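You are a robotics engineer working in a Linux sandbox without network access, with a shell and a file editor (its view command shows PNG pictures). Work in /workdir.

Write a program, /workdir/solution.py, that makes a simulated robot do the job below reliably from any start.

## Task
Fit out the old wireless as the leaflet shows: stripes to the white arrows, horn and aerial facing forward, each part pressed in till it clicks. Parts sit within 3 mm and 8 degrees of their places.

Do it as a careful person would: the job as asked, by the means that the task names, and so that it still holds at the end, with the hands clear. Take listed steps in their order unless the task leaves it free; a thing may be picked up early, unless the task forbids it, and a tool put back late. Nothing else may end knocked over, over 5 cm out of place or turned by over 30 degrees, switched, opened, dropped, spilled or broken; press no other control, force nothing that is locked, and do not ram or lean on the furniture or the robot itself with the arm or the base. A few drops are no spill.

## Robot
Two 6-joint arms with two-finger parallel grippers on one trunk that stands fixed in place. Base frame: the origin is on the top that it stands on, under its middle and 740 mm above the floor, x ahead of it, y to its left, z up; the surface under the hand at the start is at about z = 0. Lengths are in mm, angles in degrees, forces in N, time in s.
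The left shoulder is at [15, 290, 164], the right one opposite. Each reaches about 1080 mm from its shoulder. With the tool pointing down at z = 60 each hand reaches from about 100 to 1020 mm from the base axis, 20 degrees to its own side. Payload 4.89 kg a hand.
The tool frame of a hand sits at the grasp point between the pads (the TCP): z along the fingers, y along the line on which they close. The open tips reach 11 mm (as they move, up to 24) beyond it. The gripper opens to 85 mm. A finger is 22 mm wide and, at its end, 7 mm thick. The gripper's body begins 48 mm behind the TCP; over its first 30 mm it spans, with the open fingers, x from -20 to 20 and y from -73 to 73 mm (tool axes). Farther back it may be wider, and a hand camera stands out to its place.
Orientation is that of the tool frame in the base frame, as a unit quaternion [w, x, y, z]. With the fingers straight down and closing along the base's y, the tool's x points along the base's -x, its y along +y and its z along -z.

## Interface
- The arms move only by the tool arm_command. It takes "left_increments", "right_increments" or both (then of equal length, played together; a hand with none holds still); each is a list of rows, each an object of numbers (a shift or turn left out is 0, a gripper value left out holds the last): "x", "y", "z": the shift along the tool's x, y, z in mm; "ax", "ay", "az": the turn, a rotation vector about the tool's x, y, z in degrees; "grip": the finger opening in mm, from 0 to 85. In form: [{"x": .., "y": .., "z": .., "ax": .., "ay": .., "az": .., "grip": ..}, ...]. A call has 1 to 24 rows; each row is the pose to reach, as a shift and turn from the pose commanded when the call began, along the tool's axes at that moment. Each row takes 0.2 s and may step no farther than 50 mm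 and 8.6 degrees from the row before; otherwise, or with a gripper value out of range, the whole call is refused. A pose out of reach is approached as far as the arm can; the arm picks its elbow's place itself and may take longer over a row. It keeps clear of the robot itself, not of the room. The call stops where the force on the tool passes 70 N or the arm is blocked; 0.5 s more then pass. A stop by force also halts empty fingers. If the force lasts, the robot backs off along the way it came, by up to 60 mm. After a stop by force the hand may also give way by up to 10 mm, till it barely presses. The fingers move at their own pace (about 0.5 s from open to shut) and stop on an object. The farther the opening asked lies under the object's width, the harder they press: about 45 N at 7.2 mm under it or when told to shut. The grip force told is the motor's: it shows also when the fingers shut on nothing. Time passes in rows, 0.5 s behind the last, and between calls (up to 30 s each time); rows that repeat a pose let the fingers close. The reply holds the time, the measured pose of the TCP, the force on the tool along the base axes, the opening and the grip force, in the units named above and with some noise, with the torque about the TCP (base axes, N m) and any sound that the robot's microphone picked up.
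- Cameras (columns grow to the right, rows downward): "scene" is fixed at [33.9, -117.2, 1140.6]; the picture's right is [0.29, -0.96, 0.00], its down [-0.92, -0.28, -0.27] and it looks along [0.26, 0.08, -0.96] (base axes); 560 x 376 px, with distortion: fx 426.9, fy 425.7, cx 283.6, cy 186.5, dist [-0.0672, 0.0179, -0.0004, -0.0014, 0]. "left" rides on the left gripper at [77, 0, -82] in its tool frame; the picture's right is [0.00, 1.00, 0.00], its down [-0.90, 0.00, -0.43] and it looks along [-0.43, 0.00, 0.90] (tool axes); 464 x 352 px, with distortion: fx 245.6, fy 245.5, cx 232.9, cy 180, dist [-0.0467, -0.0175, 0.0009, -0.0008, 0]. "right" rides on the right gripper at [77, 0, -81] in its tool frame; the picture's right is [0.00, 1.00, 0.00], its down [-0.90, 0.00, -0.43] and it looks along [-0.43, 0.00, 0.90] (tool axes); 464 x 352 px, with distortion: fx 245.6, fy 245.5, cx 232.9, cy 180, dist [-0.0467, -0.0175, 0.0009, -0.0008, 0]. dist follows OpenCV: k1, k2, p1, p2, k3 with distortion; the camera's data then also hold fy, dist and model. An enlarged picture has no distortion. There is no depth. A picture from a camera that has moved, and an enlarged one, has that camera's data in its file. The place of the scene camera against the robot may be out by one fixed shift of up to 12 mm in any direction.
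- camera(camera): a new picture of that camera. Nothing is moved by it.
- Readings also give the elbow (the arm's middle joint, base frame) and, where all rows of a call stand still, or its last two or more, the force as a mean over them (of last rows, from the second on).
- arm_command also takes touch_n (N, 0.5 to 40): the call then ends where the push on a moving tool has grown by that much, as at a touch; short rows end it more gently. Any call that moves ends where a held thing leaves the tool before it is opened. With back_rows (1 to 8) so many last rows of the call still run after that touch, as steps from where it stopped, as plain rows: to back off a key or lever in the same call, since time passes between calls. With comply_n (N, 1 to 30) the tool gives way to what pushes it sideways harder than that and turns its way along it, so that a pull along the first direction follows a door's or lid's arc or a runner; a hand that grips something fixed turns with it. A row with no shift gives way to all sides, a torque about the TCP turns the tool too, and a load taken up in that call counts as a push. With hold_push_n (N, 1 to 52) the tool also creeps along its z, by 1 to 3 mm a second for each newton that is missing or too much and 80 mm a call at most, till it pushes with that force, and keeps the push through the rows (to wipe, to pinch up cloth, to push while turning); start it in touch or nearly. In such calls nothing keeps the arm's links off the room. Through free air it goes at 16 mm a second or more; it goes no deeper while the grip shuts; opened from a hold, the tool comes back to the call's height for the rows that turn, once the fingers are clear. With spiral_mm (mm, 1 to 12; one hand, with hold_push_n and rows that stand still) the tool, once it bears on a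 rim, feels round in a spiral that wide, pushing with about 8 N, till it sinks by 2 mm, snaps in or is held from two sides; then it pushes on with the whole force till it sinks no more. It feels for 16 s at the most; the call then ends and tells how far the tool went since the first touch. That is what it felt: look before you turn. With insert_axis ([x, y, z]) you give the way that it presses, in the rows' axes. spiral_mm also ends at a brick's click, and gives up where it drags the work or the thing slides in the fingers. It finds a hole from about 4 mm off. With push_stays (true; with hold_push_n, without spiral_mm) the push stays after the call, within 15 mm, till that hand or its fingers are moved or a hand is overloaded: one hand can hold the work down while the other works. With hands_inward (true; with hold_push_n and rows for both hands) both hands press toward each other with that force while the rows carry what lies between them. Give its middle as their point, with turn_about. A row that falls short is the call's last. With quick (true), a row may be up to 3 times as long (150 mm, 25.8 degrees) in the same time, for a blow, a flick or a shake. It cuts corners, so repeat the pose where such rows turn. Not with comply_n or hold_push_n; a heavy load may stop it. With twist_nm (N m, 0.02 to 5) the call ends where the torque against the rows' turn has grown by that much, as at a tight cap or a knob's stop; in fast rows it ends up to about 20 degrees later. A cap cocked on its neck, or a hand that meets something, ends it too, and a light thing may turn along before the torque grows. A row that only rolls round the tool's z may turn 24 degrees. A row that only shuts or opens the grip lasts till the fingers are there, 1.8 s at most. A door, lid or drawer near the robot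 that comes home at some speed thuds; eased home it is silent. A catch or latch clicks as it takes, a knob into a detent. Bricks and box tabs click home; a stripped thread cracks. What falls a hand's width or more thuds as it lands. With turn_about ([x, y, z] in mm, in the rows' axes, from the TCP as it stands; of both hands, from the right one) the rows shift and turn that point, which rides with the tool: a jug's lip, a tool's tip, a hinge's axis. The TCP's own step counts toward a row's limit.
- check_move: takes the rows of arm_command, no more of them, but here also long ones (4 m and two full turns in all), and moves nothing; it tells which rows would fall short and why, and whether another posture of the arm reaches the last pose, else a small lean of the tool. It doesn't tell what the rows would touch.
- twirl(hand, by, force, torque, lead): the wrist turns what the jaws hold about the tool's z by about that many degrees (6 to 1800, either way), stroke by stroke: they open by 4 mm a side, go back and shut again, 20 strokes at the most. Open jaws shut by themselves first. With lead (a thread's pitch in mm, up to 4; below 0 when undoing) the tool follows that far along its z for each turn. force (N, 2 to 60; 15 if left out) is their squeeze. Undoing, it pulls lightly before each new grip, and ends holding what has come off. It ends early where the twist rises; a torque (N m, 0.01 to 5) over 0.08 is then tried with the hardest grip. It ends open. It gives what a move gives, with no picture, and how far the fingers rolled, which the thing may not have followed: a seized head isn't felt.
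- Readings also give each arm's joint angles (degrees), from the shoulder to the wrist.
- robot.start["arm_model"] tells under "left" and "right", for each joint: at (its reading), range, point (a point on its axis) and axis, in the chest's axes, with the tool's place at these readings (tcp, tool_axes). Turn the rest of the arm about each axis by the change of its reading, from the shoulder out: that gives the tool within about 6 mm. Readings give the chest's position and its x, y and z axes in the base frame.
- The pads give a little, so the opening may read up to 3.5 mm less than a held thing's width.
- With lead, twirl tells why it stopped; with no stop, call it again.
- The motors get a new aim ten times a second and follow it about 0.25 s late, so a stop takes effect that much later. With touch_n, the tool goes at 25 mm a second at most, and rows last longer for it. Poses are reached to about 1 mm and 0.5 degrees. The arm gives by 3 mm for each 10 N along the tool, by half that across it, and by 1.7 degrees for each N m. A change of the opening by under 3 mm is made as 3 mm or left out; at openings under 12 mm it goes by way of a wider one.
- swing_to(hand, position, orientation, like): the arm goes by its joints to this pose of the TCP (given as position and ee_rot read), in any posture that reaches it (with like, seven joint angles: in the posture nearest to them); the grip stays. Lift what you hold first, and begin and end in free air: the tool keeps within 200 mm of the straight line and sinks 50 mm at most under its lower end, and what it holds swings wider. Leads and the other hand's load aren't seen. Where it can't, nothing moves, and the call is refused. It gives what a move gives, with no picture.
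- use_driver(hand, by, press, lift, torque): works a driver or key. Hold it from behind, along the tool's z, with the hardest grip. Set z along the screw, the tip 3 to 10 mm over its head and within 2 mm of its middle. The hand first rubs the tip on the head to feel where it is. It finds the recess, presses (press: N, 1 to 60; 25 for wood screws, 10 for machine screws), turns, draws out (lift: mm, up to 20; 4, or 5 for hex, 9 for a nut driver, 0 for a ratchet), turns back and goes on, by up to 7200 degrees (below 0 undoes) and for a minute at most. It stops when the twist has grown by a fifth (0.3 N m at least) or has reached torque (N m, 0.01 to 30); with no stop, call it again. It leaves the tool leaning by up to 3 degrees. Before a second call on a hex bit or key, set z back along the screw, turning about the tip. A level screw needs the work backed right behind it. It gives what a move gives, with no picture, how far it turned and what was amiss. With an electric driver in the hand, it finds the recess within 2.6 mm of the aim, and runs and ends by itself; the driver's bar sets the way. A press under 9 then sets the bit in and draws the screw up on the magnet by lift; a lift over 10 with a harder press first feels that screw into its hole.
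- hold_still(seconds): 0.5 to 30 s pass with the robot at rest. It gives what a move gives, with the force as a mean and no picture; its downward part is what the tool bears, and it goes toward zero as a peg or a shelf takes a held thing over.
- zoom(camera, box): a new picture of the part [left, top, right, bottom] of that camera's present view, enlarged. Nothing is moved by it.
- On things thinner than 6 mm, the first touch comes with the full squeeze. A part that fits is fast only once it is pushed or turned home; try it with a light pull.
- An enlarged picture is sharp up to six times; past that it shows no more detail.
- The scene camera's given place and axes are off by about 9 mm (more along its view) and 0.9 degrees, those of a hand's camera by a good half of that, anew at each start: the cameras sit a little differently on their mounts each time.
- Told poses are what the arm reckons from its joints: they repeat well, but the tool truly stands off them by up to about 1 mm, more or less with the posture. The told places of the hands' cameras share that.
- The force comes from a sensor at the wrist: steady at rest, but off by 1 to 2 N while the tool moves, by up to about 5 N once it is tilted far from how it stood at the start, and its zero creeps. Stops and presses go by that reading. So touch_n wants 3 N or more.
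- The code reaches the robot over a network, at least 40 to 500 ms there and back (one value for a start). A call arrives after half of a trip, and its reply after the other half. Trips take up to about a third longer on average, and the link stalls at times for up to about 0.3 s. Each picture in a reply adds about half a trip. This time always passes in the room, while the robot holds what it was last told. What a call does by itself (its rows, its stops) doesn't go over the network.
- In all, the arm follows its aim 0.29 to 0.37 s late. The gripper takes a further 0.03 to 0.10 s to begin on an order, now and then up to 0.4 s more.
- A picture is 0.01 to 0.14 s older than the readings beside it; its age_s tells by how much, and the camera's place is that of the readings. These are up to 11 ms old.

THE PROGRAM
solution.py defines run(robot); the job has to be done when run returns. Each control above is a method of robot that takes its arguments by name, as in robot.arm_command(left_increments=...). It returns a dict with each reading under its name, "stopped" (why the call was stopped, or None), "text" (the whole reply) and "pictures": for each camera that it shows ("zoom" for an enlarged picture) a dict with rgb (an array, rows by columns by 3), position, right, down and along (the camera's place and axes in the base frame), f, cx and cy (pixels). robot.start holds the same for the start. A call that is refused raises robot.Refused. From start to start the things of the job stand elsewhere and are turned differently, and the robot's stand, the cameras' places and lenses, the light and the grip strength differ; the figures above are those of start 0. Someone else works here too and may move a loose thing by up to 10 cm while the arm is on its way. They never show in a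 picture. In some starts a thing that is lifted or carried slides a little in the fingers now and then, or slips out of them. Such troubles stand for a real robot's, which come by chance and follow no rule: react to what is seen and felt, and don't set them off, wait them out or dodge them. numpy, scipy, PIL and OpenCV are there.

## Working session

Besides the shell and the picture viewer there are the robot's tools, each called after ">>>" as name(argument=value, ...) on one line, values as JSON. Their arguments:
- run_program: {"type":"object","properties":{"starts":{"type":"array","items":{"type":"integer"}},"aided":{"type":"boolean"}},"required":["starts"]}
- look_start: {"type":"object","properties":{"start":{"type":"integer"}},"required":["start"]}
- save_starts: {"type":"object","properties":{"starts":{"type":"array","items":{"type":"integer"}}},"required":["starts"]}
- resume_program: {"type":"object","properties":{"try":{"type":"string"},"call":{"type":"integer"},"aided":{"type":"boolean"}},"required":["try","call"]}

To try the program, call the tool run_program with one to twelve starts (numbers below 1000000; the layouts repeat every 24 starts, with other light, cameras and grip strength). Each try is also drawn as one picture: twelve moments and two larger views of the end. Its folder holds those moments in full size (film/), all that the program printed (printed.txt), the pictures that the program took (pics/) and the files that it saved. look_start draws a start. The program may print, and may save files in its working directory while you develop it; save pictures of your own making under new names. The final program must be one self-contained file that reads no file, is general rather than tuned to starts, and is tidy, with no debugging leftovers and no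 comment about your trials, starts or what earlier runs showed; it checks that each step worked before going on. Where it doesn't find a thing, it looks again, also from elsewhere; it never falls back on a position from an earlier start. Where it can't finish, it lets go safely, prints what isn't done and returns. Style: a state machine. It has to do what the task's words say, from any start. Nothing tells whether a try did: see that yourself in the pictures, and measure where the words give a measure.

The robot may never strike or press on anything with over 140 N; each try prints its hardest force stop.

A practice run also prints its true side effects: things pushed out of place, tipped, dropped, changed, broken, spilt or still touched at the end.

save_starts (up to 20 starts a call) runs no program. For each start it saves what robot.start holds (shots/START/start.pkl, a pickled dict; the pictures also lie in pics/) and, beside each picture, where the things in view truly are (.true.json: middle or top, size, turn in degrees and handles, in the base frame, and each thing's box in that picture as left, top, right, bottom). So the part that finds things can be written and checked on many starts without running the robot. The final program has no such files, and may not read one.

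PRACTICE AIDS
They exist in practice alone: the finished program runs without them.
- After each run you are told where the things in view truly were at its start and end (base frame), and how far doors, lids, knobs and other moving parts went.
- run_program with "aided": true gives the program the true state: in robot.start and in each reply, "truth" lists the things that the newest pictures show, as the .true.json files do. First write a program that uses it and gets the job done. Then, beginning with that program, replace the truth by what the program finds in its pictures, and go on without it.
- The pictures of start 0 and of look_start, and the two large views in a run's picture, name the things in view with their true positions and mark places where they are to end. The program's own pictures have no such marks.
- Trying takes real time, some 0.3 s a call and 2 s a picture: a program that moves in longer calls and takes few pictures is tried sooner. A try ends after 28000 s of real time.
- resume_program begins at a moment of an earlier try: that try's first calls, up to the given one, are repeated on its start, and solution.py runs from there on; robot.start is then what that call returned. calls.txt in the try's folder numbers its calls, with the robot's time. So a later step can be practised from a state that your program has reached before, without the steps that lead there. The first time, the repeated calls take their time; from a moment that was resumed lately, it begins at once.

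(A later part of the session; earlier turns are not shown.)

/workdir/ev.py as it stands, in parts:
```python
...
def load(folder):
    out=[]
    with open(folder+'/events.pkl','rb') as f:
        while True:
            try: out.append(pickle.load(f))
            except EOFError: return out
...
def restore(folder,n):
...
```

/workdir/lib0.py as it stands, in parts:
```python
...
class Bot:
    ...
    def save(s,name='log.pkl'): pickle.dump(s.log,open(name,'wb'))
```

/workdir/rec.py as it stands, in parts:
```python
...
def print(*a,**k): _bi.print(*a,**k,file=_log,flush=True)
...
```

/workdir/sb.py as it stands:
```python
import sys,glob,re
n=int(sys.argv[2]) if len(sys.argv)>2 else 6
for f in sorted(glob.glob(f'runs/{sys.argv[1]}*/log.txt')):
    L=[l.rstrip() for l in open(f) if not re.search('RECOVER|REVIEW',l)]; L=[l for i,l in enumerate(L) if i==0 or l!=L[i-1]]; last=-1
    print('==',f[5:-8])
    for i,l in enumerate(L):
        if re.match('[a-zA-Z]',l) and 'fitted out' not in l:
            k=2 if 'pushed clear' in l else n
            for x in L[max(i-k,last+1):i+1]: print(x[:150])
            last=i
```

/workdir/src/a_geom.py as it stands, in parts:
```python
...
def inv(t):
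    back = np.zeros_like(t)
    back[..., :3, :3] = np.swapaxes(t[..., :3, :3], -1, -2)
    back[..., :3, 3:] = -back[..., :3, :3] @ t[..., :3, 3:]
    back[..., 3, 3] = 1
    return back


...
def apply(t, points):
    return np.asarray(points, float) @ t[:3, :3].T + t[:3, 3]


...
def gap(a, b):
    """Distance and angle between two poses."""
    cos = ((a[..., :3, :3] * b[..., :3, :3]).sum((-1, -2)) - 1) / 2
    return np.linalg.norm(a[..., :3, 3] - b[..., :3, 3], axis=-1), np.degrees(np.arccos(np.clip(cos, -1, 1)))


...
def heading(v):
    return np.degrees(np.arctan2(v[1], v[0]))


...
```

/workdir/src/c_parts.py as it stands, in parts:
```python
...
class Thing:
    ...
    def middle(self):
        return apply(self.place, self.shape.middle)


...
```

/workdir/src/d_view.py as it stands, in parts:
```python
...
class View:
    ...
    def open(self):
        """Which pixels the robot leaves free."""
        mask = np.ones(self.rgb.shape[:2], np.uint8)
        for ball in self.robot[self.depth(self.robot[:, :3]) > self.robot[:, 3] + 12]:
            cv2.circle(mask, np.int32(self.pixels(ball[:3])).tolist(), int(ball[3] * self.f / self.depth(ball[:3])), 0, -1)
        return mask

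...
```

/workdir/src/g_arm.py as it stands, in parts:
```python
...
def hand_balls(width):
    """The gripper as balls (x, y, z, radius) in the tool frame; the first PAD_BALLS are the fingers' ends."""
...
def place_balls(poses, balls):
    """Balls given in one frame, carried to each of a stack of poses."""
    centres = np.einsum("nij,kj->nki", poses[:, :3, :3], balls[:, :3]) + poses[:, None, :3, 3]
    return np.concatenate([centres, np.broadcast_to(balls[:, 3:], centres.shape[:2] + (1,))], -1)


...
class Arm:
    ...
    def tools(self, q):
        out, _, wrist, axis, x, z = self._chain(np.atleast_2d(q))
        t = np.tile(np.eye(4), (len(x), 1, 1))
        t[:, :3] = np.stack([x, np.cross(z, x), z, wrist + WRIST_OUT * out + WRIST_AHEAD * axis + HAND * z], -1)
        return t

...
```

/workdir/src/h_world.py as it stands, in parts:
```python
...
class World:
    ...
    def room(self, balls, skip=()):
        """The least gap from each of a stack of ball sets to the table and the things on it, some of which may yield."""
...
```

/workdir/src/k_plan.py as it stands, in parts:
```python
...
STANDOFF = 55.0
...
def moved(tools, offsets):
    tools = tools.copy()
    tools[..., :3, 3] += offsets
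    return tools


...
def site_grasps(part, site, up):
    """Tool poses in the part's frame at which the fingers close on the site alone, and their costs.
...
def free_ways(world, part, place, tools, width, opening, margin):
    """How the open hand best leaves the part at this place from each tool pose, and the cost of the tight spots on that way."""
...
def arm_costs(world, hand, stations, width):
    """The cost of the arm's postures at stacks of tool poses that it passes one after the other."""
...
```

```bash
cd /workdir && cat src/h_world.py && sed -n 40,80p ev.py && ls runs/019_start12 runs/019_start12/film && python sb.py 019_start12 2 | cut -c1-220 | tail -50
```

```text
# ---------------------------------------------------------------- what stands where, and ways between

TRAVEL_GAP = 18.0
TRAVEL_FLOOR = 160.0
LINK_FLOOR = 95.0
SHOULDER_BULGE = 23.0
JOINT_MM = np.array([7.0, 8.0, 6.5, 4.5, 4.5, 1.6])
MAST = np.array([(-0.25 * (z - 100), 0, z, 24) for z in range(100, 900, 30)]
                + [(x, 0, 80, 36) for x in range(-100, 71, 28)] + [(0, 0, 25, 55)], float)


class Hand:
    """One arm as last read, with its camera's mount and the part it holds (at pose hold in the tool frame)."""

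    def __init__(self, name, start):
        self.name, self.arm, self.mount = name, Arm(name, start), np.eye(4)
        self.gains = np.ones(3, np.float32)
        self.other = self.load = self.site = self.hold = None
        self.trail = []

    def read(self, reply):
        w, x, y, z = reply[self.name + "_ee_rot"]
        self.tool = pose(Rotation.from_quat([x, y, z, w]).as_matrix(), reply[self.name + "_position"])
        self.q = np.delete(np.array(reply[self.name + "_joint angles"], float), 2)
        self.width = float(np.clip(reply[self.name + "_width"], 0, 85))
        self.squeeze = reply[self.name + "_finger_force"]
        self.force = np.array(reply[self.name + "_wrist_force"], float)

    def end_balls(self):
        """The gripper and its load as balls in the tool frame."""
        balls = hand_balls(self.width)
        if self.load:
            balls = np.concatenate([balls, place_balls(self.hold[None], self.load.balls)[0]])
        return balls

    def balls(self, q=None, ends=None):
        q = self.q if q is None else q
        ends = place_balls(self.arm.tools(q), self.end_balls() if ends is None else ends)
        return np.concatenate([ends, *self.arm.link_balls(q), self.arm.column[None]], 1)[0]


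class World:
    def __init__(self, things):
        self.things = things
        self.dice = np.random.default_rng(0)
        self.yielding, self.reserve = {}, 0.0

    def standing(self, skip=()):
        """The shapes and places of the things that hide what lies behind them."""
        return [(t.shape, t.place) for t in self.things if t.place is not None and t.opaque and t not in skip]

    def room(self, balls, skip=()):
        """The least gap from each of a stack of ball sets to the table and the things on it, some of which may yield."""
        if balls.size > 400000 and len(balls) > 1:
            return np.concatenate([self.room(half, skip) for half in np.array_split(balls, 2)])
        least = (balls[..., 2] - balls[..., 3]).min(1)
        low, high = (balls[..., :3] - balls[..., 3:]).min(1), (balls[..., :3] + balls[..., 3:]).max(1)
        for thing in (thing for thing in self.things if thing.place is not None and thing not in skip):
            corners = apply(thing.place, thing.shape.corners)
            near = ((low < corners.max(0) + 30) & (high > corners.min(0) - 30)).all(1)
            if near.any():
                least[near] = np.minimum(least[near], thing.shape.gap(thing.place, balls[near]) + self.yielding.get(thing, 0))
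        return np.minimum(least, 30.0)

    @contextmanager
    def giving_way(self, things, depth, brush=0.0):
        """For planning as if these things could be pressed in, or aside, by that much, and the others be brushed."""
        self.yielding = {thing: depth if thing in things else brush for thing in self.things}
        try:
            yield
        finally:
            self.yielding = {}

    def shoulder_room(self, hand, j1):
        """The gap, five times over, that the low shoulder keeps at these angles; negative if it can't swing there.

        Where it stands too close to something already, the shortest way out counts as free."""
        grid = hand.q[0] + 3.0 * np.arange(-80, 81)
        gaps = 5 * self.room(hand.arm.link_balls(np.c_[grid, np.zeros((len(grid), 5))])[0][:, :4] + (0, 0, 0, SHOULDER_BULGE))
        out = np.argmin(np.abs(grid - hand.q[0]) + 999 * (gaps < TRAVEL_GAP + 4))
        if out != 80:
            gaps[min(out, 79):max(out, 81) + 1] = TRAVEL_GAP + 4
        tight = gaps < TRAVEL_GAP + 2
        barred = np.r_[np.cumsum(tight[80::-1])[:0:-1], np.cumsum(tight[80:])] > 1
        return np.interp(j1, grid, np.where(barred, -9, gaps))

    def arm_room(self, hand, q, ends, others):
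        """The least gap that the links keep from everything, and the gripper from the robot, less a reserve."""
        upper, fore, wrist = hand.arm.link_balls(q)
        ends = place_balls(hand.arm.tools(q), ends)
        body = np.concatenate([MAST, hand.other.arm.column + (0, 0, 0, 11)]) + (0, 0, 0, self.reserve)
        fixed = np.concatenate([body, others])[None]
        own = np.concatenate([upper, np.broadcast_to(hand.arm.column, (len(upper), 4, 4))], 1)
        return np.min([self.room(np.concatenate([fore, wrist], 1)) - 6, self.shoulder_room(hand, q[:, 0]),
                       (wrist[..., 2] - wrist[..., 3]).min(1) - LINK_FLOOR,
                       ball_gap(np.concatenate([upper, fore, wrist, ends], 1), fixed) - 6,
                       ball_gap(np.concatenate([wrist[:, 2:], ends], 1), own) - 10,
                       ball_gap(ends, fore) + 4], 0)

    def clearance(self, hand, q, others, ends=None):
        q, ends = np.atleast_2d(q), hand.end_balls() if ends is None else ends
        return np.minimum(self.room(place_balls(hand.arm.tools(q), ends)), self.arm_room(hand, q, ends, others))

    def way_out(self, hand, start):
        """A chain of postures that leads by small steps from a tight spot into free air; failing that, the spot alone."""
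        arm, others, chains = hand.arm, hand.other.balls(), [[start]]
        gaps, tips = self.clearance(hand, start, others), arm.tools(start)[:, :3, 3]
        least, origin = min(gaps[0] - 1.5, 4), tips[0]
        while len(chains[0]) < 24:
            if gaps[0] > TRAVEL_GAP + 2 and tips[0, 2] > TRAVEL_FLOOR:
                return chains[0]
            before = np.repeat([chain[-1] for chain in chains], 30, 0)
            steps = np.c_[18 * unit(self.dice.normal(0, 1, (len(before), 3))), self.dice.normal(0, 0.04, (len(before), 3))]
            tools = arm.tools(before) @ np.array([nudge(step) for step in steps])
            q, ok = arm.joints(tools)
            gaps, tips = np.minimum(self.clearance(hand, q, others), self.clearance(hand, (q + before) / 2, others)), tools[:, :3, 3]
            worth = np.minimum(gaps, TRAVEL_GAP + 4) + 0.1 * np.minimum(tips[:, 2], 2 * TRAVEL_FLOOR) + 0.08 * np.linalg.norm(tips - origin, axis=1)
            best = [k for k in np.argsort(-worth) if ok[k] and gaps[k] > least and np.abs(q[k] - before[k]).max() < 15][:6]
            if not best:
                break
            chains, gaps, tips = [chains[k // 30] + [q[k]] for k in best], gaps[best], tips[best]
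        return [start]

    def route(self, hand, goal):
        """Joint vectors that lead from where the hand is to the goal, or None."""
        path = self.connect(hand, np.array([hand.q, goal]))
        if not path:
            out, into = self.way_out(hand, hand.q), self.way_out(hand, goal)[::-1]
            between = len(out + into) > 2 and self.connect(hand, np.array([out[-1], into[0]]))
            path = out[1:] + between + into[1:] if between else None
        return path

    def connect(self, hand, ends):
        """Joint vectors that lead through free air from one of two postures to the other, or None."""
        arm, others = hand.arm, hand.other.balls()
        tips = arm.tools(ends)
        tight = np.minimum(self.clearance(hand, ends, others) - 1.5, TRAVEL_GAP)

        def free(q):
            tools = arm.tools(q)
            away = np.array([np.add(*(np.array(gap(tools, tip)) * [[1], [1.5]])) for tip in tips])
            need = np.minimum((tight[:, None] + 0.2 * away).min(0), TRAVEL_GAP)
            at = tools[:, :3, 3]
            high = at[:, 2] > np.minimum((tips[:, 2, 3:] + 0.25 * away).min(0) - 4, TRAVEL_FLOOR)
            inside = ((at > (-60, -720, 0)) & (at < (760, 720, 760))).all(1) & ((at[:, 0] > 60) | (at[:, 2] > 480)) | (away.min(0) < 120)
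            return (self.clearance(hand, q, others) >= need) & high & inside & (arm.allows(q) | (away.min(0) < 30))

        def passable(a, b):
            line = np.linspace(a, b, int(np.abs(b - a) @ JOINT_MM / 22) + 3)
            return (len(line) < 12 or free(line[1::5]).all()) and free(line).all()

        if passable(*ends):
            return [ends[1]]
        lifted = [shift(z=up) @ tip @ shift(z=-back) for tip in tips for up, back in ((50, 0), (0, 50), (110, 0), (60, 60), (190, 0))]
        q, ok = arm.joints(np.array(lifted))
        nodes = np.concatenate([ends, q[ok], np.reshape(hand.trail, (-1, 6))])
        nodes = np.concatenate([ends, nodes[2:][free(nodes[2:])]])
        checked, barred = set(), []
        for spread in (0.4, 0.8, 1.3):
            share = self.dice.random((120, 1))
            q = ends[0] * (1 - share) + ends[1] * share + self.dice.normal(0, spread, (120, 6)) * (25, 18, 25, 25, 20, 40) - (0, 6, 8, 8, 0, 0)
            q = q[arm.allows(q)]
            nodes = np.concatenate([nodes, q[free(q)][:22]])
            cost = np.linalg.norm((nodes[:, None] - nodes) * JOINT_MM, axis=-1) + 120
            for i, j in barred:
                cost[i, j] = cost[j, i] = 0
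            while len(checked) < 500 * spread:
                before = dijkstra(cost, indices=0, return_predecessors=True)[1]
                if before[1] < 0:
                    break
                path = [1]
                while path[0]:
                    path.insert(0, before[path[0]])
                for i, j in zip(path, path[1:]):
                    if (i, j) not in checked:
                        checked.add((i, j))
                        if not passable(nodes[i], nodes[j]):
                            cost[i, j] = cost[j, i] = 0
                            barred.append((i, j))
                            break
                else:
                    return list(nodes[path[1:]])
        return None
def restore(folder,n):
    from offline import Fake
    st=int(folder.split('start')[1]); S=pickle.load(open(folder+'/states.pkl','rb'))[n]; C=getcalls(folder); robot=Fake(st%24 if st%24<12 else 0)
    robot.start=dict(C[0][2]); k=n-base(folder)
    while 'left_position' not in C[k][2]: k-=1
    robot.r=dict(C[k][2]); robot.r['pictures']={}
    if 'arm_model' not in robot.start: robot.start['arm_model']=pickle.load(open('shots/0/start.pkl','rb'))['arm_model']
    for h in robot.h.values(): h.read(robot.r)
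    F=Fitter(robot); F.rig.read(robot.r); F.leaflet.shape=leaflet_shape(245)
    for t,(p,seat,tr) in zip(F.world.things,S['things']): t.place,t.seat,t.traces=p,seat,tr
    for h,(m,g,l,si,ho) in zip(F.rig.hands,S['hands']):
        h.mount,h.gains,h.hold=m,g,ho
        if l is not None: h.load=F.parts[l]; h.site=h.load.sites[si]
    if S.get('cloth_at') is not None: F.cloths.shape=Heap(S['cloth_at'].astype(float),5.0)
    for p,k in zip(F.parts,S.get('doubt',[])): p.doubt=k
    F.part=None if S['part'] is None else F.parts[S['part']]
    return F
def runviews(f,ks):
    """View objects for the picture calls among ks (unaided by later corrections)."""
    C=getcalls(f); B=base(f); S=pickle.load(open(f+'/states.pkl','rb')); s=S[max(S)]; st=dict(C[0][2]); st.setdefault('arm_model',pickle.load(open('shots/0/start.pkl','rb'))['arm_model'])
    H={n:Hand(n,st) for n in('left','right')}; out=[]; ks=set(ks)
    for h,x in zip(H.values(),s['hands']): h.mount,h.gains=x[0],x[1]
    for k,(n,kw,r) in enumerate(C):
        if 'left_ee_rot' in r:
            for h in H.values(): h.read(r)
        if n in('zoom','camera') and k+B in ks and kw['camera'] in H:
            v=View(decode(list(r['pictures'].values())[0]),H[kw['camera']],np.concatenate([h.balls(ends=hand_balls(h.width)+(0,0,0,1.5)) for h in H.values()]+[MAST])); v.n=k+B; v.raw=decode(list(r['pictures'].values())[0])['rgb']; v.kind=n; out.append(v)
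    return out
def crops(views,P,radius=40,size=200,cols=6,most=24):
    ims=[]
    for v in views:
        px=v.pixels(P)
        if v.shows(px,15) and v.depth(P)>0:
            R=max(int(radius*v.f/v.depth(P)),4); im=cv2.resize(cv2.getRectSubPix(v.rgb.astype(np.uint8) if hasattr(v,'rgb') else v.raw,(2*R,2*R),tuple(map(float,px))),(size,size),interpolation=cv2.INTER_CUBIC); cv2.putText(im,f'{v.n} {R}',(3,14),0,.5,(255,255,0),1); ims.append(im)
    sheet(ims[:most],'o.png',cols)
if __name__=='__main__': show('runs/'+sys.argv[1],list(map(int,sys.argv[2:])))
runs/019_start12:
calls.pkl
calls.txt
events.pkl
film
film.png
log.txt
pics
printed.txt
solution.py
states.pkl

runs/019_start12/film:
00_0s.png
01_43s.png
02_92s.png
03_138s.png
04_272s.png
05_394s.png
06_607s.png
07_848s.png
08_1051s.png
09_1238s.png
10_1528s.png
11_1757s.png
   [255] last look d[ 0.3  0.2 -0.5] r[0.4 0.5 0. ]
radio valve: the fingers did not get hold of it
[369 984s] PUSH
   [374] last look d[ 0.  -0.   0.7] r[ 0.1  0.  -0.2]
red coil: it had to be pushed clear first
[451 1180s] PUSH
   [456] last look d[-0.1 -0.3  1.1] r[-0. -0.  0.]
red coil: it had to be pushed clear first
[472 1232s] PUSH
   [475] last look d[0.  0.1 0.5] r[-0.1  0.  -0.1]
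red coil: it had to be pushed clear first
[492 1278s] PUSH
[492 1278s] MAKE_ROOM
red coil: the fingers have no room round it
[497 1295s] PUSH
   [500] last look d[-0.3 -0.1  0.3] r[ 0.1 -0.  -0.1]
red coil: it had to be pushed clear first
[515 1337s] PUSH
   [518] last look d[ 0.3 -0.8  0.8] r[0.2 0.1 0.2]
red coil: it had to be pushed clear first
[535 1383s] PUSH
   [538] last look d[-0.3 -0.2  0.3] r[ 0.2 -0.  -0.1]
red coil: it had to be pushed clear first
[553 1426s] PUSH
[553 1426s] MAKE_ROOM
red coil: the fingers have no room round it
[558 1440s] PUSH
   [561] last look d[-0.1 -0.4  0.4] r[ 0.3 -0.  -0. ]
red coil: it had to be pushed clear first
   [580] last look d[ 0.3 -0.7  0.7] r[-0.6 -0.1 -0.2]
     [582] stop:  touch [[-0.5, 0.2, 0.9]]
red coil: the fingers did not get hold of it
   [599] last look d[-0.3 -0.6  0.7] r[-0.6 -0.1 -0.1]
     [601] stop:  touch [[0.2, -0.5, -0.1]]
red coil: the fingers did not get hold of it
   [617] last look d[ 0.3 -0.4  0.8] r[-0.5 -0.  -0.2]
     [619] stop:  touch [[0.1, 0.0, 1.0]]
red coil: the fingers did not get hold of it
   [635] last look d[-0.2 -0.7  0.8] r[-0.7 -0.  -0.2]
     [637] stop:  touch [[0.1, 0.2, 0.8]]
red coil: the fingers did not get hold of it
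   [654] last look d[-0.3 -0.8  0.8] r[-0.7 -0.  -0. ]
     [656] stop:  touch [[-0.2, 0.3, 1.1]]
red coil: the fingers did not get hold of it
   [674] last look d[ 0.5 -0.4  0.8] r[-0.5 -0.  -0.2]
     [676] stop:  touch [[-0.6, 0.3, 1.0]]
red coil: the fingers did not get hold of it
[677 1752s] FINISH
[678 1757s] REPORT
Not fitted: red coil, large knob, small knob, small knob, horn, aerial
```

```bash
cd /workdir && python -c "
from PIL import Image
a=Image.open('runs/019_start12/film/05_394s.png');b=Image.open('runs/019_start12/film/11_1757s.png');print(a.size)
s=Image.new('RGB',(a.width*2,a.height));s.paste(a,(0,0));s.paste(b,(a.width,0));s.save('o2.png')"; grep -n "study" runs/019_start12/log.txt | tail -12 | cut -c1-200; python ev.py 019_start12 369 451 574 2>&1 | tail -3
```

```text
(640, 400)
173:   [492] study red coil q0.82 at [ 380. -114.    9.] 
179:   [497] study red coil q0.82 at [ 380. -114.    8.] 
186:   [515] study red coil q0.83 at [ 402. -114.    9.] 
193:   [535] study red coil q0.81 at [ 424. -115.    8.] 
200:   [553] study red coil q0.84 at [ 440. -114.    9.] 
206:   [558] study red coil q0.80 at [ 439. -115.    9.] 
213:   [577] study red coil q0.82 at [ 460. -114.    9.] 
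223:   [596] study red coil q0.79 at [ 461. -115.    9.] 
233:   [614] study red coil q0.83 at [ 461. -114.    9.] 
243:   [632] study red coil q0.80 at [ 461. -115.    9.] 
253:   [651] study red coil q0.80 at [ 461. -115.    9.] 
263:   [670] study red coil q0.81 at [ 461. -114.    9.] 
```

View /workdir/o2.png

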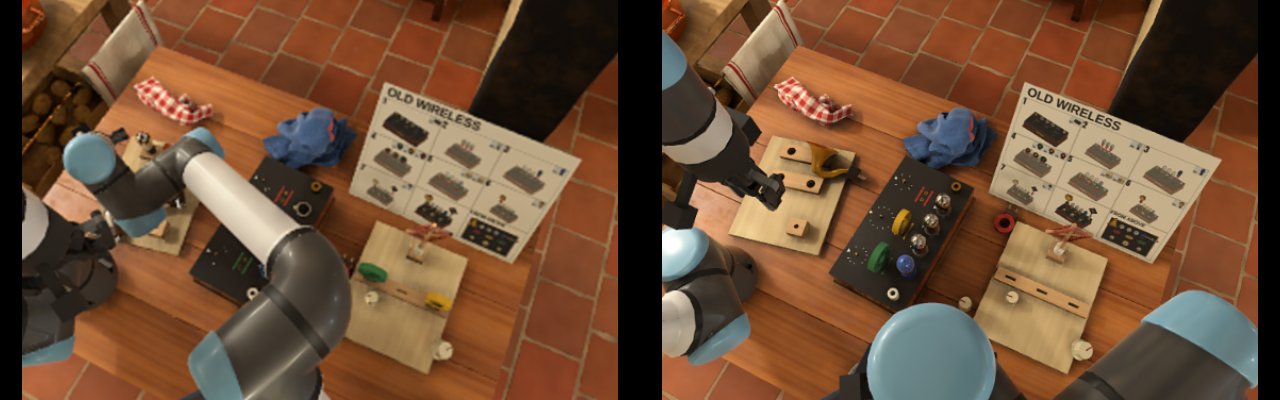

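View /workdir/o.png

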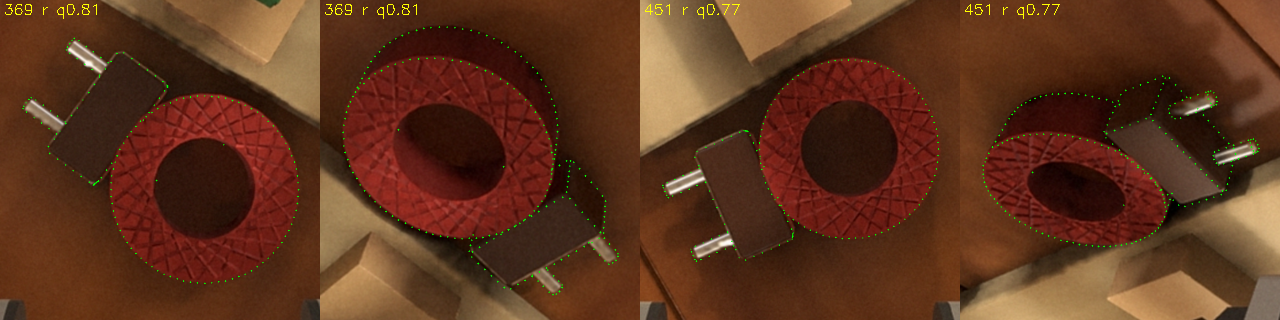

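```bash
cd /workdir && cat src/c_models.py && sed -n 1,60p src/g_arm.py
```

```text
# ---------------------------------------------------------------- the things of the job
# A part's frame has its origin at the foot, z up as it is fitted and its front (the stripe) toward -y.
# The set's frame lies in its top, x along it and the front toward -y.

# For each material: log red/green, log green/blue and log brightness, their spreads, and how common it is.
PALETTE = {"other": (0.1, 0.1, 4.8, 0.45, 0.45, 0.6, 6), "brown": (0.24, 0.14, 4.42, 0.075, 0.07, 0.22, 3),
           "blue": (-0.32, -0.55, 4.9, 0.10, 0.11, 0.3, 1), "red": (0.72, 0.04, 4.62, 0.17, 0.11, 0.25, 2),
           "yellow": (0.11, 0.88, 5.02, 0.06, 0.14, 0.2, 1), "green": (-0.5, 0.31, 4.78, 0.11, 0.09, 0.25, 1),
           "brass": (0.21, 0.70, 4.72, 0.09, 0.20, 0.33, 2), "black": (0.0, 0.0, 4.3, 0.055, 0.06, 0.27, 8),
           "cream": (-0.02, 0.085, 5.32, 0.055, 0.05, 0.22, 6), "steel": (0.0, 0.0, 4.98, 0.07, 0.08, 0.32, 5),
           "wood": (0.1, 0.21, 5.15, 0.05, 0.05, 0.25, 6), "board": (0.03, 0.16, 5.13, 0.045, 0.045, 0.22, 12),
           "table": (0.32, 0.38, 4.78, 0.06, 0.085, 0.28, 20)}
COLOURS = list(PALETTE)
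SHADED = np.array([COLOURS.index({"cream": "board", "brown": "black"}.get(colour, "other")) for colour in COLOURS])
SET_TOP = 72.0


def valve_shape(bulb):
    return Shape([lathe("brown", [(0, 11), (12.2, 11), (13, 12), (13, 37), (11.9, 37.01)]),
                  lathe(bulb, [(11.9, 37), (14.3, 49), (16.8, 61), (17.4, 70), (15.5, 80), (10, 87.5), (2.5, 90.5), (1.3, 95), (0, 95)]),
                  rod("other", 8.5, 0, 11, sides=12)], unseen=1)


def coil_shape(colour, radius):
    rim = radius - 0.3
    ring = lathe(colour, [(12.3, -7.6), (rim, -7.6), (rim, 7.6), (12.3, 7.6), (12.3, -7.6)], shift(z=26 + radius) @ turn(X, 90))
    pins = [rod("steel", 2, 0, 12, shift(x), 10) for x in (-9.5, 9.5)]
    return Shape([ring, block("brown", (-15.7, 15.7), (-8, 8), (12, 26.7)), *pins])


def knob_shape(radius):
    top = 0.8 * radius
    body = lathe("cream", [(0, 0), (radius, 0), (radius, 3), (top + 0.4, 3.5), (top, 22), (0, 22)])
    return Shape([body, block("red", (-1.3, 1.3), (-top + 0.3, 0), (22, 22.3))])


def horn_shape():
    neck = [(0, 44, 5), (9.5, 62.5, 6.5), (28, 80.5, 8.6), (37.5, 100, 10.2), (34, 116, 11.8), (22, 122.5, 13)]
    bell = [(13.3, 0), (16.9, 15), (22.6, 28), (30.3, 38), (42, 45), (30, 38.01)]
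    return Shape([rod("steel", 4, 0, 20, sides=16), lathe("black", [(0, 20), (16, 20), (16, 42.5), (14.5, 44), (0, 44)]),
                  tube("brass", neck), lathe("brass", bell, shift(0, 22, 122.5) @ turn(X, 84.5))])


def aerial_shape():
    return Shape([rod("steel", 4, 0, 20, sides=16), lathe("cream", [(0, 20), (11, 20), (11, 48.5), (9.5, 50), (0, 50)]),
                  block("wood", (-4, 4), (-4, 4), (50, 188)), block("wood", (-48, 48), (-4, 4), (136, 144)),
                  *[block("red", (-26, 26), (-5, 5), (19.5, 32), shift(z=140) @ turn(Y, a)) for a in (45, 135, 225, 315)]])


def set_shape():
    cups = [lathe("other", [(17, 0), (17, 14), (13.7, 14), (13.7, 0)], shift(x, 58)) for x in (-78, -26, 26, 78)]
    posts = [rod("other", 11, 0, 22, shift(x, 58)) for x in (-137.5, 137.5)]
    spindles = [rod("other", 3, 0, 12, shift(x, -58), 10) for x in (-100, 0, 100)]
    return Shape([block("other", (-162, 162), (-91, 91), (-SET_TOP, 0)),
                  block("other", (-168, 168), (-97, 97), (-SET_TOP, -60)), *cups, *posts, *spindles], 1.5)


def board_shape(blocks):
    return Shape([block("board", (-115, 115), (-140, 140), (0, 12))]
                 + [block("wood", (x - a, x + a), (y - b, y + b), (12, top)) for x, y, a, b, top in blocks], 1.0)


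def leaflet_shape(half_width):
    """The room that the sloping leaflet takes up at the table's far side."""
    return Shape([block("other", (0, 312), (-half_width, half_width), (-160, 0), shift(492) @ turn(Y, -60.5))], 5.0)


def unseen_shape(top):
    """The room in which parts may stand that have not been found yet."""
    return Shape([block("other", (150, 520), (-560, 560), (0, top))], 8.0)


def set_marks():
    """The flat marks on the set's top: x, y, half length, half width, angle."""
    marks = [(x, 35.25, 3.4, 3.2, 0) for x in (-78, -26, 26, 78)]
    for x, r in ((-100, 20), (0, 26), (100, 20)):
        marks += [(x + r * np.sin(np.radians(a)), r * np.cos(np.radians(a)) - 58, 2.4, 0.7, 90 - a) for a in np.linspace(-135, 135, 11)]
        marks.append((x, -60.65 - r, 3.4, 3.2, 0))
    for x in (-90, 0, 90):
        marks += [(x, y, 21.3, 2.2, 0) for y in (-11.5, 11.5)] + [(x + side, 0, 4.2, 4.2, 0) for side in (-9.5, 9.5)]
    return np.array(marks, float)


MARKS = set_marks()


# ---------------------------------------------------------------- the arms
# Joint vectors hold the six moving joints in degrees; functions take whole stacks of them.

UPPER_ARM, FOREARM, SHOULDER_OUT, WRIST_OUT, WRIST_AHEAD, HAND = 425.0, 392.0, 138.0, 134.0, 100.0, 242.0
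RESTS = np.array([(j1, j2, j4, j2 + j4, 90, 0) for j2, j4 in ((-20, 47), (-15, 50), (-30, 90)) for j1 in (60, 35, 10, -20, -50, -85)], float)
CAMERA = frame((-0.43, 0, 0.903), (-0.903, 0, -0.43), (77, 0, -81.5))


def tip_reach(width):
    """How far the finger tips lie beyond the TCP at this opening."""
    return np.sqrt(57.15 ** 2 - (width / 2 - 5.35) ** 2) - 32.6


def hand_balls(width):
    """The gripper as balls (x, y, z, radius) in the tool frame; the first PAD_BALLS are the fingers' ends."""
    y, z = width / 2, tip_reach(width)
    ends = [(x, y + 3.5, z - back, 3.9) for x in (-7.7, 0, 7.7) for back in (3.3, 10, 17, 24, 31)]
    ends += [(0, y + 8, z - back, 6) for back in (12, 21, 30)]
    links = [(x, y + out, z - back, 11) for x in (-6, 6) for out, back in ((8, 44), (23, 49))]
    links += [(0, (y + 25) * (1 - s) + 62 * s, (z - 52) * (1 - s) - 80 * s, 15) for s in (0.35, 0.7, 1)]
    links += [(x, y / 2 + 9, z / 2 - 66, 10) for x in (-10, 10)] + [(0, 14, -66, 19), (0, 24, -86, 23)]
    body = [(0, 0, -66, 19), (0, 0, -120, 43), (0, 0, -150, 43), (50, 0, -118, 14), (79, 0, -97, 27),
            (-43, -7, -92, 15), (-43, 7, -92, 15), (-40, 0, -108, 20)]
    ends, links = np.array(ends), np.array(links)
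    return np.concatenate([ends, ends * (1, -1, 1, 1), links, links * (1, -1, 1, 1), body])


PAD_BALLS = 36


def place_balls(poses, balls):
    """Balls given in one frame, carried to each of a stack of poses."""
    centres = np.einsum("nij,kj->nki", poses[:, :3, :3], balls[:, :3]) + poses[:, None, :3, 3]
    return np.concatenate([centres, np.broadcast_to(balls[:, 3:], centres.shape[:2] + (1,))], -1)


def ball_gap(a, b):
    """The least gap between stacks of balls (n, k, 4) and (n or 1, m, 4)."""
    count = 1 + 200000 // (a.shape[1] * b.shape[1] + 1)
    if len(a) > count:
        return np.concatenate([ball_gap(a[k:k + count], b[k:k + count] if len(b) > 1 else b) for k in range(0, len(a), count)])
    p, q = a[..., :3], b[..., :3]
    square = (p * p).sum(-1)[:, :, None] + (q * q).sum(-1)[:, None] - 2 * p @ q.transpose(0, 2, 1)
    return (np.sqrt(np.maximum(square, 0)) - a[:, :, None, 3] - b[:, None, :, 3]).min((1, 2), initial=999)


class Arm:
    """Kinematics of one arm in its elbow-up, wrist-forward posture."""

    def __init__(self, name, start):
        model = start["arm_model"][name]
        self.side = -1.0 if name == "left" else 1.0
        self.base = np.asarray(start["chest position"], float) + model["point"][0]
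        self.range = np.delete(np.array(model["range"], float), 2, 0) + (4, -4)
        self.range[4] = (24, 156)
        self.column = np.array([(*self.base[:2], z, r) for z, r in ((20, 80), (70, 70), (120, 66), (170, 68))], float)
        self.tucked = np.concatenate([self.column, self.link_balls(RESTS[0])[0][0]])
```

```bash
cd /workdir && export OMP_NUM_THREADS=1 OPENBLAS_NUM_THREADS=1 && cat > t60.py <<'E'
from ev import *
import time
f='runs/019_start12'; S=pickle.load(open(f+'/states.pkl','rb'))
for n in (369,451,497,577):
    e=[e for e in load(f) if e['name']=='study' and e['n']==n][0]
    F=restore(f,min(k for k in S if k>=n)); part=F.part; W=F.world; p=part.place=e['after']
    print(n,part.name,part.middle.round(),'axis heading',heading(p[:3,2]).round(),'set',F.set.place[:2,3].round(),heading(F.set.place[:3,0]).round(),'board',F.boards[1].place[:2,3].round(),heading(F.boards[1].place[:3,0]).round())
    print('  in set frame',apply(inv(F.set.place),apply(p,(0,0,50))).round(),' in board frame',apply(inv(F.boards[1].place),apply(p,(0,0,50))).round())
    for si,site in enumerate(part.sites):
        g,c=site_grasps(part,site,p[2,:3]); tools=p@g; k=tools[:,2,2]<-0.25; tools=tools[k]
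        out=[len(g),len(tools)]
        if len(tools):
            shut,wide=place_balls(tools,hand_balls(site.width)),place_balls(tools,hand_balls(site.width+6))
            r=np.minimum(W.room(shut,[part]),W.room(wide,[part])); out+=[r.max().round(1),(r>0.6).sum()]
            fw=free_ways(W,part,p,tools,site.width,site.width+6,0.6); live=np.isfinite(fw[0]); out+=[live.sum()]
            b=r.argmax()
            out+=[{t.name:round(float(t.shape.gap(t.place,wide[b:b+1])[0]),1) for t in W.things if t.place is not None and t is not part and t.shape.gap(t.place,wide[b:b+1])[0]<6},'table',(wide[b,:,2]-wide[b,:,3]).min().round(1)]
            if live.any():
                T=tools[live]
                for h in F.rig.hands: out+=[h.name,np.isfinite(arm_costs(W,h,[T],site.width)).sum(),np.isfinite(arm_costs(W,h,[T,moved(T,STANDOFF*fw[1][live]),moved(T,STANDOFF*Z)],site.width)).sum()]
        print('  site',si,out)
E
python t60.py
```

```text
369 red coil [ 322. -108.    9.] axis heading 174.0 set [320.  81.] 176.0 board [ 326. -252.] -90.0
  in set frame [ -2. 189. -62.]  in board frame [-144.  -17.    9.]
  site 0 [258, 0]
  site 1 [1840, 812, np.float64(0.1), np.int64(0), np.int64(0), {'set': 3.5, 'coil board': 0.1}, 'table', np.float64(1.8)]
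  site 2 [318, 146, np.float64(-2.5), np.int64(0), np.int64(0), {'coil board': -2.5}, 'table', np.float64(-0.1)]
451 red coil [ 344. -111.    9.] axis heading 174.0 set [320.  82.] 176.0 board [ 326. -252.] -90.0
  in set frame [-23. 191. -63.]  in board frame [-142.    4.    9.]
  site 0 [258, 0]
  site 1 [1850, 824, np.float64(-1.5), np.int64(0), np.int64(0), {'set': 4.4, 'coil board': -1.5, 'radio valve': 5.6, 'output valve': 5.9}, 'table', np.float64(2.1)]
  site 2 [318, 146, np.float64(-3.4), np.int64(0), np.int64(0), {'coil board': -3.4}, 'table', np.float64(0.8)]
497 red coil [ 380. -114.    8.] axis heading 174.0 set [320.  82.] 176.0 board [ 326. -252.] -90.0
  in set frame [-59. 191. -64.]  in board frame [-139.   41.    9.]
  site 0 [258, 0]
  site 1 [1840, 816, np.float64(-4.5), np.int64(0), np.int64(0), {'set': -2.8, 'coil board': -4.5}, 'table', np.float64(0.5)]
  site 2 [318, 146, np.float64(-6.4), np.int64(0), np.int64(0), {'coil board': -6.4}, 'table', np.float64(-0.8)]
577 red coil [ 460. -114.    9.] axis heading 174.0 set [320.  82.] 176.0 board [ 326. -252.] -90.0
  in set frame [-139.  187.  -63.]  in board frame [-139.  121.    9.]
  site 0 [258, 0]
  site 1 [1836, 780, np.float64(-2.1), np.int64(0), np.int64(0), {'set': 0.5, 'coil board': -2.1}, 'table', np.float64(2.0)]
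  site 2 [318, 146, np.float64(-0.2), np.int64(0), np.int64(0), {'leaflet': 0.7, 'coil board': -0.2}, 'table', np.float64(3.9)]
```

```bash
cd /workdir && cat src/i_rig.py && grep -n "skin_at\|self.reach\|self.middle\|def balls" src/b_shape.py
```

```text
# ---------------------------------------------------------------- driving the robot

DOWN = pose(np.diag([-1.0, 1.0, -1.0]))
OUTLOOKS = slant(np.r_[0, np.tile(np.arange(0, 360, 30), 4)], np.r_[0, np.repeat((18, 34, 50, 66), 12)])
ATTITUDES = np.array([turn(Z, yaw) @ DOWN @ turn(Y, pitch) for yaw in range(0, 360, 20) for pitch in (25, 0, -20, -40)])


class Setback(Exception):
    """A step did not work as it should."""


class Rig:
    """The robot's calls, in terms of poses and views."""

    def __init__(self, robot, world):
        self.robot, self.world, self.clicks = robot, world, 0
        self.hands = [Hand(name, robot.start) for name in ("left", "right")]
        self.hands[0].other, self.hands[1].other = self.hands[::-1]
        self.read(robot.start)

    def read(self, reply):
        for hand in self.hands:
            hand.read(reply)
        text = reply.get("text", "")
        self.clicks += sum("snap" in line for line in text.splitlines() if line.startswith("heard"))
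        self.world.reserve = min(self.world.reserve + 4 * ("would meet the robot's body" in text), 24)
        return reply

    def command(self, hand, rows, **options):
        return self.read(self.robot.arm_command(**{hand.name + "_increments": rows}, **options))

    def wait(self, seconds=0.5):
        return self.read(self.robot.hold_still(seconds=seconds))

    def grip(self, hand, width):
        return self.command(hand, [{"grip": float(np.clip(width, 0, 85))}])

    def play(self, hand, tools, **options):
        """Runs through these tool poses and comes to rest; gives the reason for a stop, if any."""
        base = hand.tool
        for first in range(0, len(tools), 24):
            steps = inv(base) @ np.array(tools[first:first + 24])
            numbers = np.c_[steps[:, :3, 3], Rotation.from_matrix(steps[:, :3, :3]).as_rotvec(degrees=True)]
            reply = self.command(hand, [dict(zip(("x", "y", "z", "ax", "ay", "az"), map(float, row))) for row in numbers], **options)
            if reply["stopped"]:
                return reply["stopped"]
            base = base @ steps[-1]
        for _ in range(6):
            before = hand.tool
            if max(gap(before, base)) < 1.2:
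                break
            self.wait()
            if max(gap(before, hand.tool)) < 0.4:
                break
        return None

    def glide(self, hand, goal, step=20.0, **options):
        """Moves in a straight line, by step mm a row at most."""
        far, wide = gap(hand.tool, goal)
        count = int(max(far / step, wide / min(step / 2, 7))) + 1
        return self.play(hand, [blend(hand.tool, goal, (k + 1) / count) for k in range(count)] + [goal], **options)

    def follow(self, hand, path):
        """Moves along joint-space legs, easing into each corner."""
        tools, begin = [], hand.q
        hand.trail = [*hand.trail, begin, *path][-6:]
        error = hand.tool @ inv(hand.arm.tools(begin)[0])
        for end in path:
            line = np.linspace(begin, end, 60)
            poses = error @ hand.arm.tools(line)
            far, wide = gap(poses[1:], poses[:-1])
            effort = np.r_[0, np.cumsum(np.max([far / 36, wide / 7.5, np.abs(end - begin).max() / 59 / 9 + 0 * far], 0) + 1e-6)]
            marks = np.r_[np.linspace(0, effort[-1], int(effort[-1]) + 2)[1:]]
            marks = np.r_[marks[:-1], marks[-1] - 0.3 * marks[0], marks[-1], marks[-1]]
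            tools += list(error @ hand.arm.tools(begin + np.interp(marks, effort, np.linspace(0, 1, 60))[:, None] * (end - begin)))
            begin = end
        return self.play(hand, tools)

    def make_way(self, hand, postures):
        """Sends the other arm to rest if it is near any of these postures of the hand and holds nothing."""
        mine = np.concatenate([hand.balls(q) for q in postures])[None]
        if not hand.other.load and ball_gap(mine, hand.other.balls()[None])[0] < 32:
            self.send_to_rest(hand.other, mine)

    def send_to_rest(self, hand, keep_from, enough=60.0):
        """Brings the arm to the nearest of the resting postures that keep farthest, or far enough, from these balls."""
        rests = RESTS + (0, 0, 0, 0, 0, np.clip(hand.q[5], -120, 120))
        rests = rests[self.world.clearance(hand, rests, hand.other.balls()) > 4]
        gaps = np.array([min(ball_gap(keep_from, hand.balls(q)[None, :-len(hand.arm.column)])[0], enough) for q in rests])
        for k in np.argsort(np.abs(rests - hand.q) @ JOINT_MM - 60 * gaps)[:4]:
            if np.abs(rests[k] - hand.q).max() < 3:
                break
            path = self.world.route(hand, rests[k])
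            if path:
                return self.follow(hand, path)
        return None

    def travel(self, hand, goal, then=()):
        """Brings the tool to the goal through free air; then lists the tool poses that it will go on to."""
        q, ok = hand.arm.joints(np.array([goal, *then]))
        if not ok[0]:
            raise Setback("a pose is out of reach")
        self.make_way(hand, q)
        for attempt in range(4):
            if attempt in (1, 2) and not hand.other.load:
                ends = np.array([hand.q, q[0]])
                lifted, ok = hand.arm.joints(shift(z=130) @ hand.arm.tools(ends))
                way = np.concatenate([np.linspace(*ends, 5), lifted[ok]]) if attempt == 1 else ends
                self.send_to_rest(hand.other, np.concatenate([hand.balls(p) for p in way])[None], 300)
            there = np.less(gap(hand.tool, goal), (4, 2)).all()
            path = not there and self.world.clearance(hand, q[0], hand.other.balls())[0] > -1 and self.world.route(hand, q[0])
            if path:
                stop = self.follow(hand, path)
                self.check_load(hand)
                if stop:
                    self.glide(hand, shift(z=15) @ hand.tool, 6, touch_n=20)
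                    raise Setback("something is in the arm's way")
            if np.less(gap(hand.tool, goal), (4, 2)).all():
                return
        if gap(hand.tool, goal)[0] > 8:
            raise Setback("there is no free way")

    def holds(self, hand, site):
        return hand.squeeze > 8 and abs(hand.width + 1 - site.width) < 6

    def check_load(self, hand):
        if hand.load and not self.holds(hand, hand.site):
            raise Setback("it has slipped in the fingers")

    def look(self, hand, target=None, radius=0.0):
        """A picture from the hand's camera as it stands, enlarged to a ball round the target."""
        camera, box = hand.tool @ CAMERA @ hand.mount, None
        if target is not None:
            x, y, z = apply(inv(camera), target)
            half = np.clip(245.6 * radius * np.linalg.norm([x, y, z]) / max(z, 1) ** 2, 30, 176) * np.array([464 / 352, 1])
            middle = np.clip(np.array([x, y]) * 245.6 / max(z, 1) + (232, 179), half, (464, 352) - half)
            box = [float(v) for v in np.r_[middle - half, middle + half]] if half[1] < 165 else None
        reply = self.robot.zoom(camera=hand.name, box=box) if box else self.robot.camera(camera=hand.name)
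        robot = np.concatenate([h.balls(ends=hand_balls(h.width) + (0, 0, 0, 1.5)) for h in self.hands] + [MAST])
        return View(reply["pictures"]["zoom" if box else hand.name], hand, robot)

    def framed(self, hand, cameras, target, radius):
        """Which camera poses have the ball round the target in the picture and clear of the fingers."""
        local = np.einsum("nji,nj->ni", cameras[:, :3, :3], target - cameras[:, :3, 3])
        size = np.degrees(np.arcsin(np.minimum(radius / np.linalg.norm(local, axis=1), 1)))
        inside = (np.degrees(np.arctan2(np.abs(local[:, :2]), local[:, 2:])) + size[:, None] < (42, 35)).all(1)
        fingers = place_balls(inv(CAMERA)[None], hand.end_balls())[0]
        fingers = fingers[fingers[:, 2] > 35]
        apart = angle(local[:, None], fingers[:, :3]) - np.degrees(np.arcsin(fingers[:, 3] / np.linalg.norm(fingers[:, :3], axis=1)))
        return inside & (apart.min(1) > size)

    def seek_view(self, hands, target, radius, distance, worth, core=None, probes=None, blockers=()):
        """Goes to the free camera pose that is worth most for the way there, and takes a picture of the target.

        The ball of radius core has to be in the picture, and the probe points should not be hidden."""
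        target, options = np.asarray(target, float), []
        probes = target[None] if probes is None else probes
        busy = np.concatenate([MAST] + [h.balls(ends=hand_balls(h.width)) if h.load else h.arm.column for h in self.hands])
        hidden = [np.any([behind_balls(busy, probes, eye)] + [shape.hides(place, probes, eye) for shape, place in blockers], 0).mean()
                  for eye in target + OUTLOOKS * distance]
        scales = np.repeat((1, 1.25, 1.55), len(OUTLOOKS))
        cameras = np.repeat((ATTITUDES @ CAMERA)[None], len(scales), 0)
        cameras[..., :3, 3] = (target + np.tile(OUTLOOKS, (3, 1)) * distance * scales[:, None])[:, None]
        cameras, flaws = cameras.reshape(-1, 4, 4), np.repeat(3 * np.tile(hidden, 3) + 0.6 * (scales - 1), len(ATTITUDES))
        for hand in hands:
            q, ok = hand.arm.joints(cameras @ inv(CAMERA))
            ok[ok] = self.framed(hand, cameras[ok], target, core or radius)
            value = worth(cameras[ok]) - flaws[ok] - np.abs(q[ok] - hand.q) @ JOINT_MM / 3000
            options += [(v, hand, posture, camera[:3, 3]) for v, posture, camera in zip(value, q[ok], cameras[ok])]
        options.sort(key=lambda option: -option[0])
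        for first in range(0, min(len(options), 2400), 80):
            good = []
            for hand in hands:
                mine = [option for option in options[first:first + 80] if option[1] is hand]
                postures, others = np.reshape([option[2] for option in mine], (-1, 6)), hand.other.balls()
                now, later = (self.world.clearance(hand, postures, balls) > TRAVEL_GAP + 2 for balls in (others, others if hand.other.load else hand.other.arm.tucked))
                for (v, _, q, eye), free, links in zip(*(compress(items, later) for items in (mine, now, np.concatenate(hand.arm.link_balls(postures), 1)))):
                    screen = np.concatenate([links, others]) if free and not hand.other.load else links
                    good.append((v - 0.4 * (not free) - 3 * behind_balls(screen, probes, eye).mean(), hand, q))
            for _, hand, q in sorted(good, key=lambda option: -option[0])[:2]:
                try:
                    self.travel(hand, hand.arm.tools(q)[0])
                except Setback:
                    continue
                return self.look(hand, target, radius)
        raise Setback("there is no place to look from")
45:        self.skin_at, self.skin_normal, self.skin_area, self.skin_colour = \
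51:        self.middle = (self.low + self.high) / 2
52:        self.reach = np.linalg.norm(corners - self.middle, axis=1).max()
126:        nearest = ((self.middle - points) * rays).sum(1)
127:        miss = np.linalg.norm(points + rays * nearest[:, None] - self.middle, axis=1)
128:        half = np.sqrt(np.maximum(self.reach ** 2 - miss ** 2, 0))
146:        weights = [areas * np.maximum(self.skin_normal[i] @ s, 0) ** 2 * ~self.hides(np.eye(4), self.skin_at[i], self.middle + 400 * s) for s in sights]
147:        return self.skin_at[i], self.skin_colour[i], np.cumsum([0] + [len(pick) for pick in picks[:-1]]), sights, np.array(weights)
152:        outside = np.maximum(np.abs(local - self.middle) - (self.high - self.low) / 2, 0)
159:    def balls(self, count=150, radius=2.0):
160:        points = np.concatenate([self.skin_at[::max(1, len(self.skin_at) // count)], self.corners[::3]])
```

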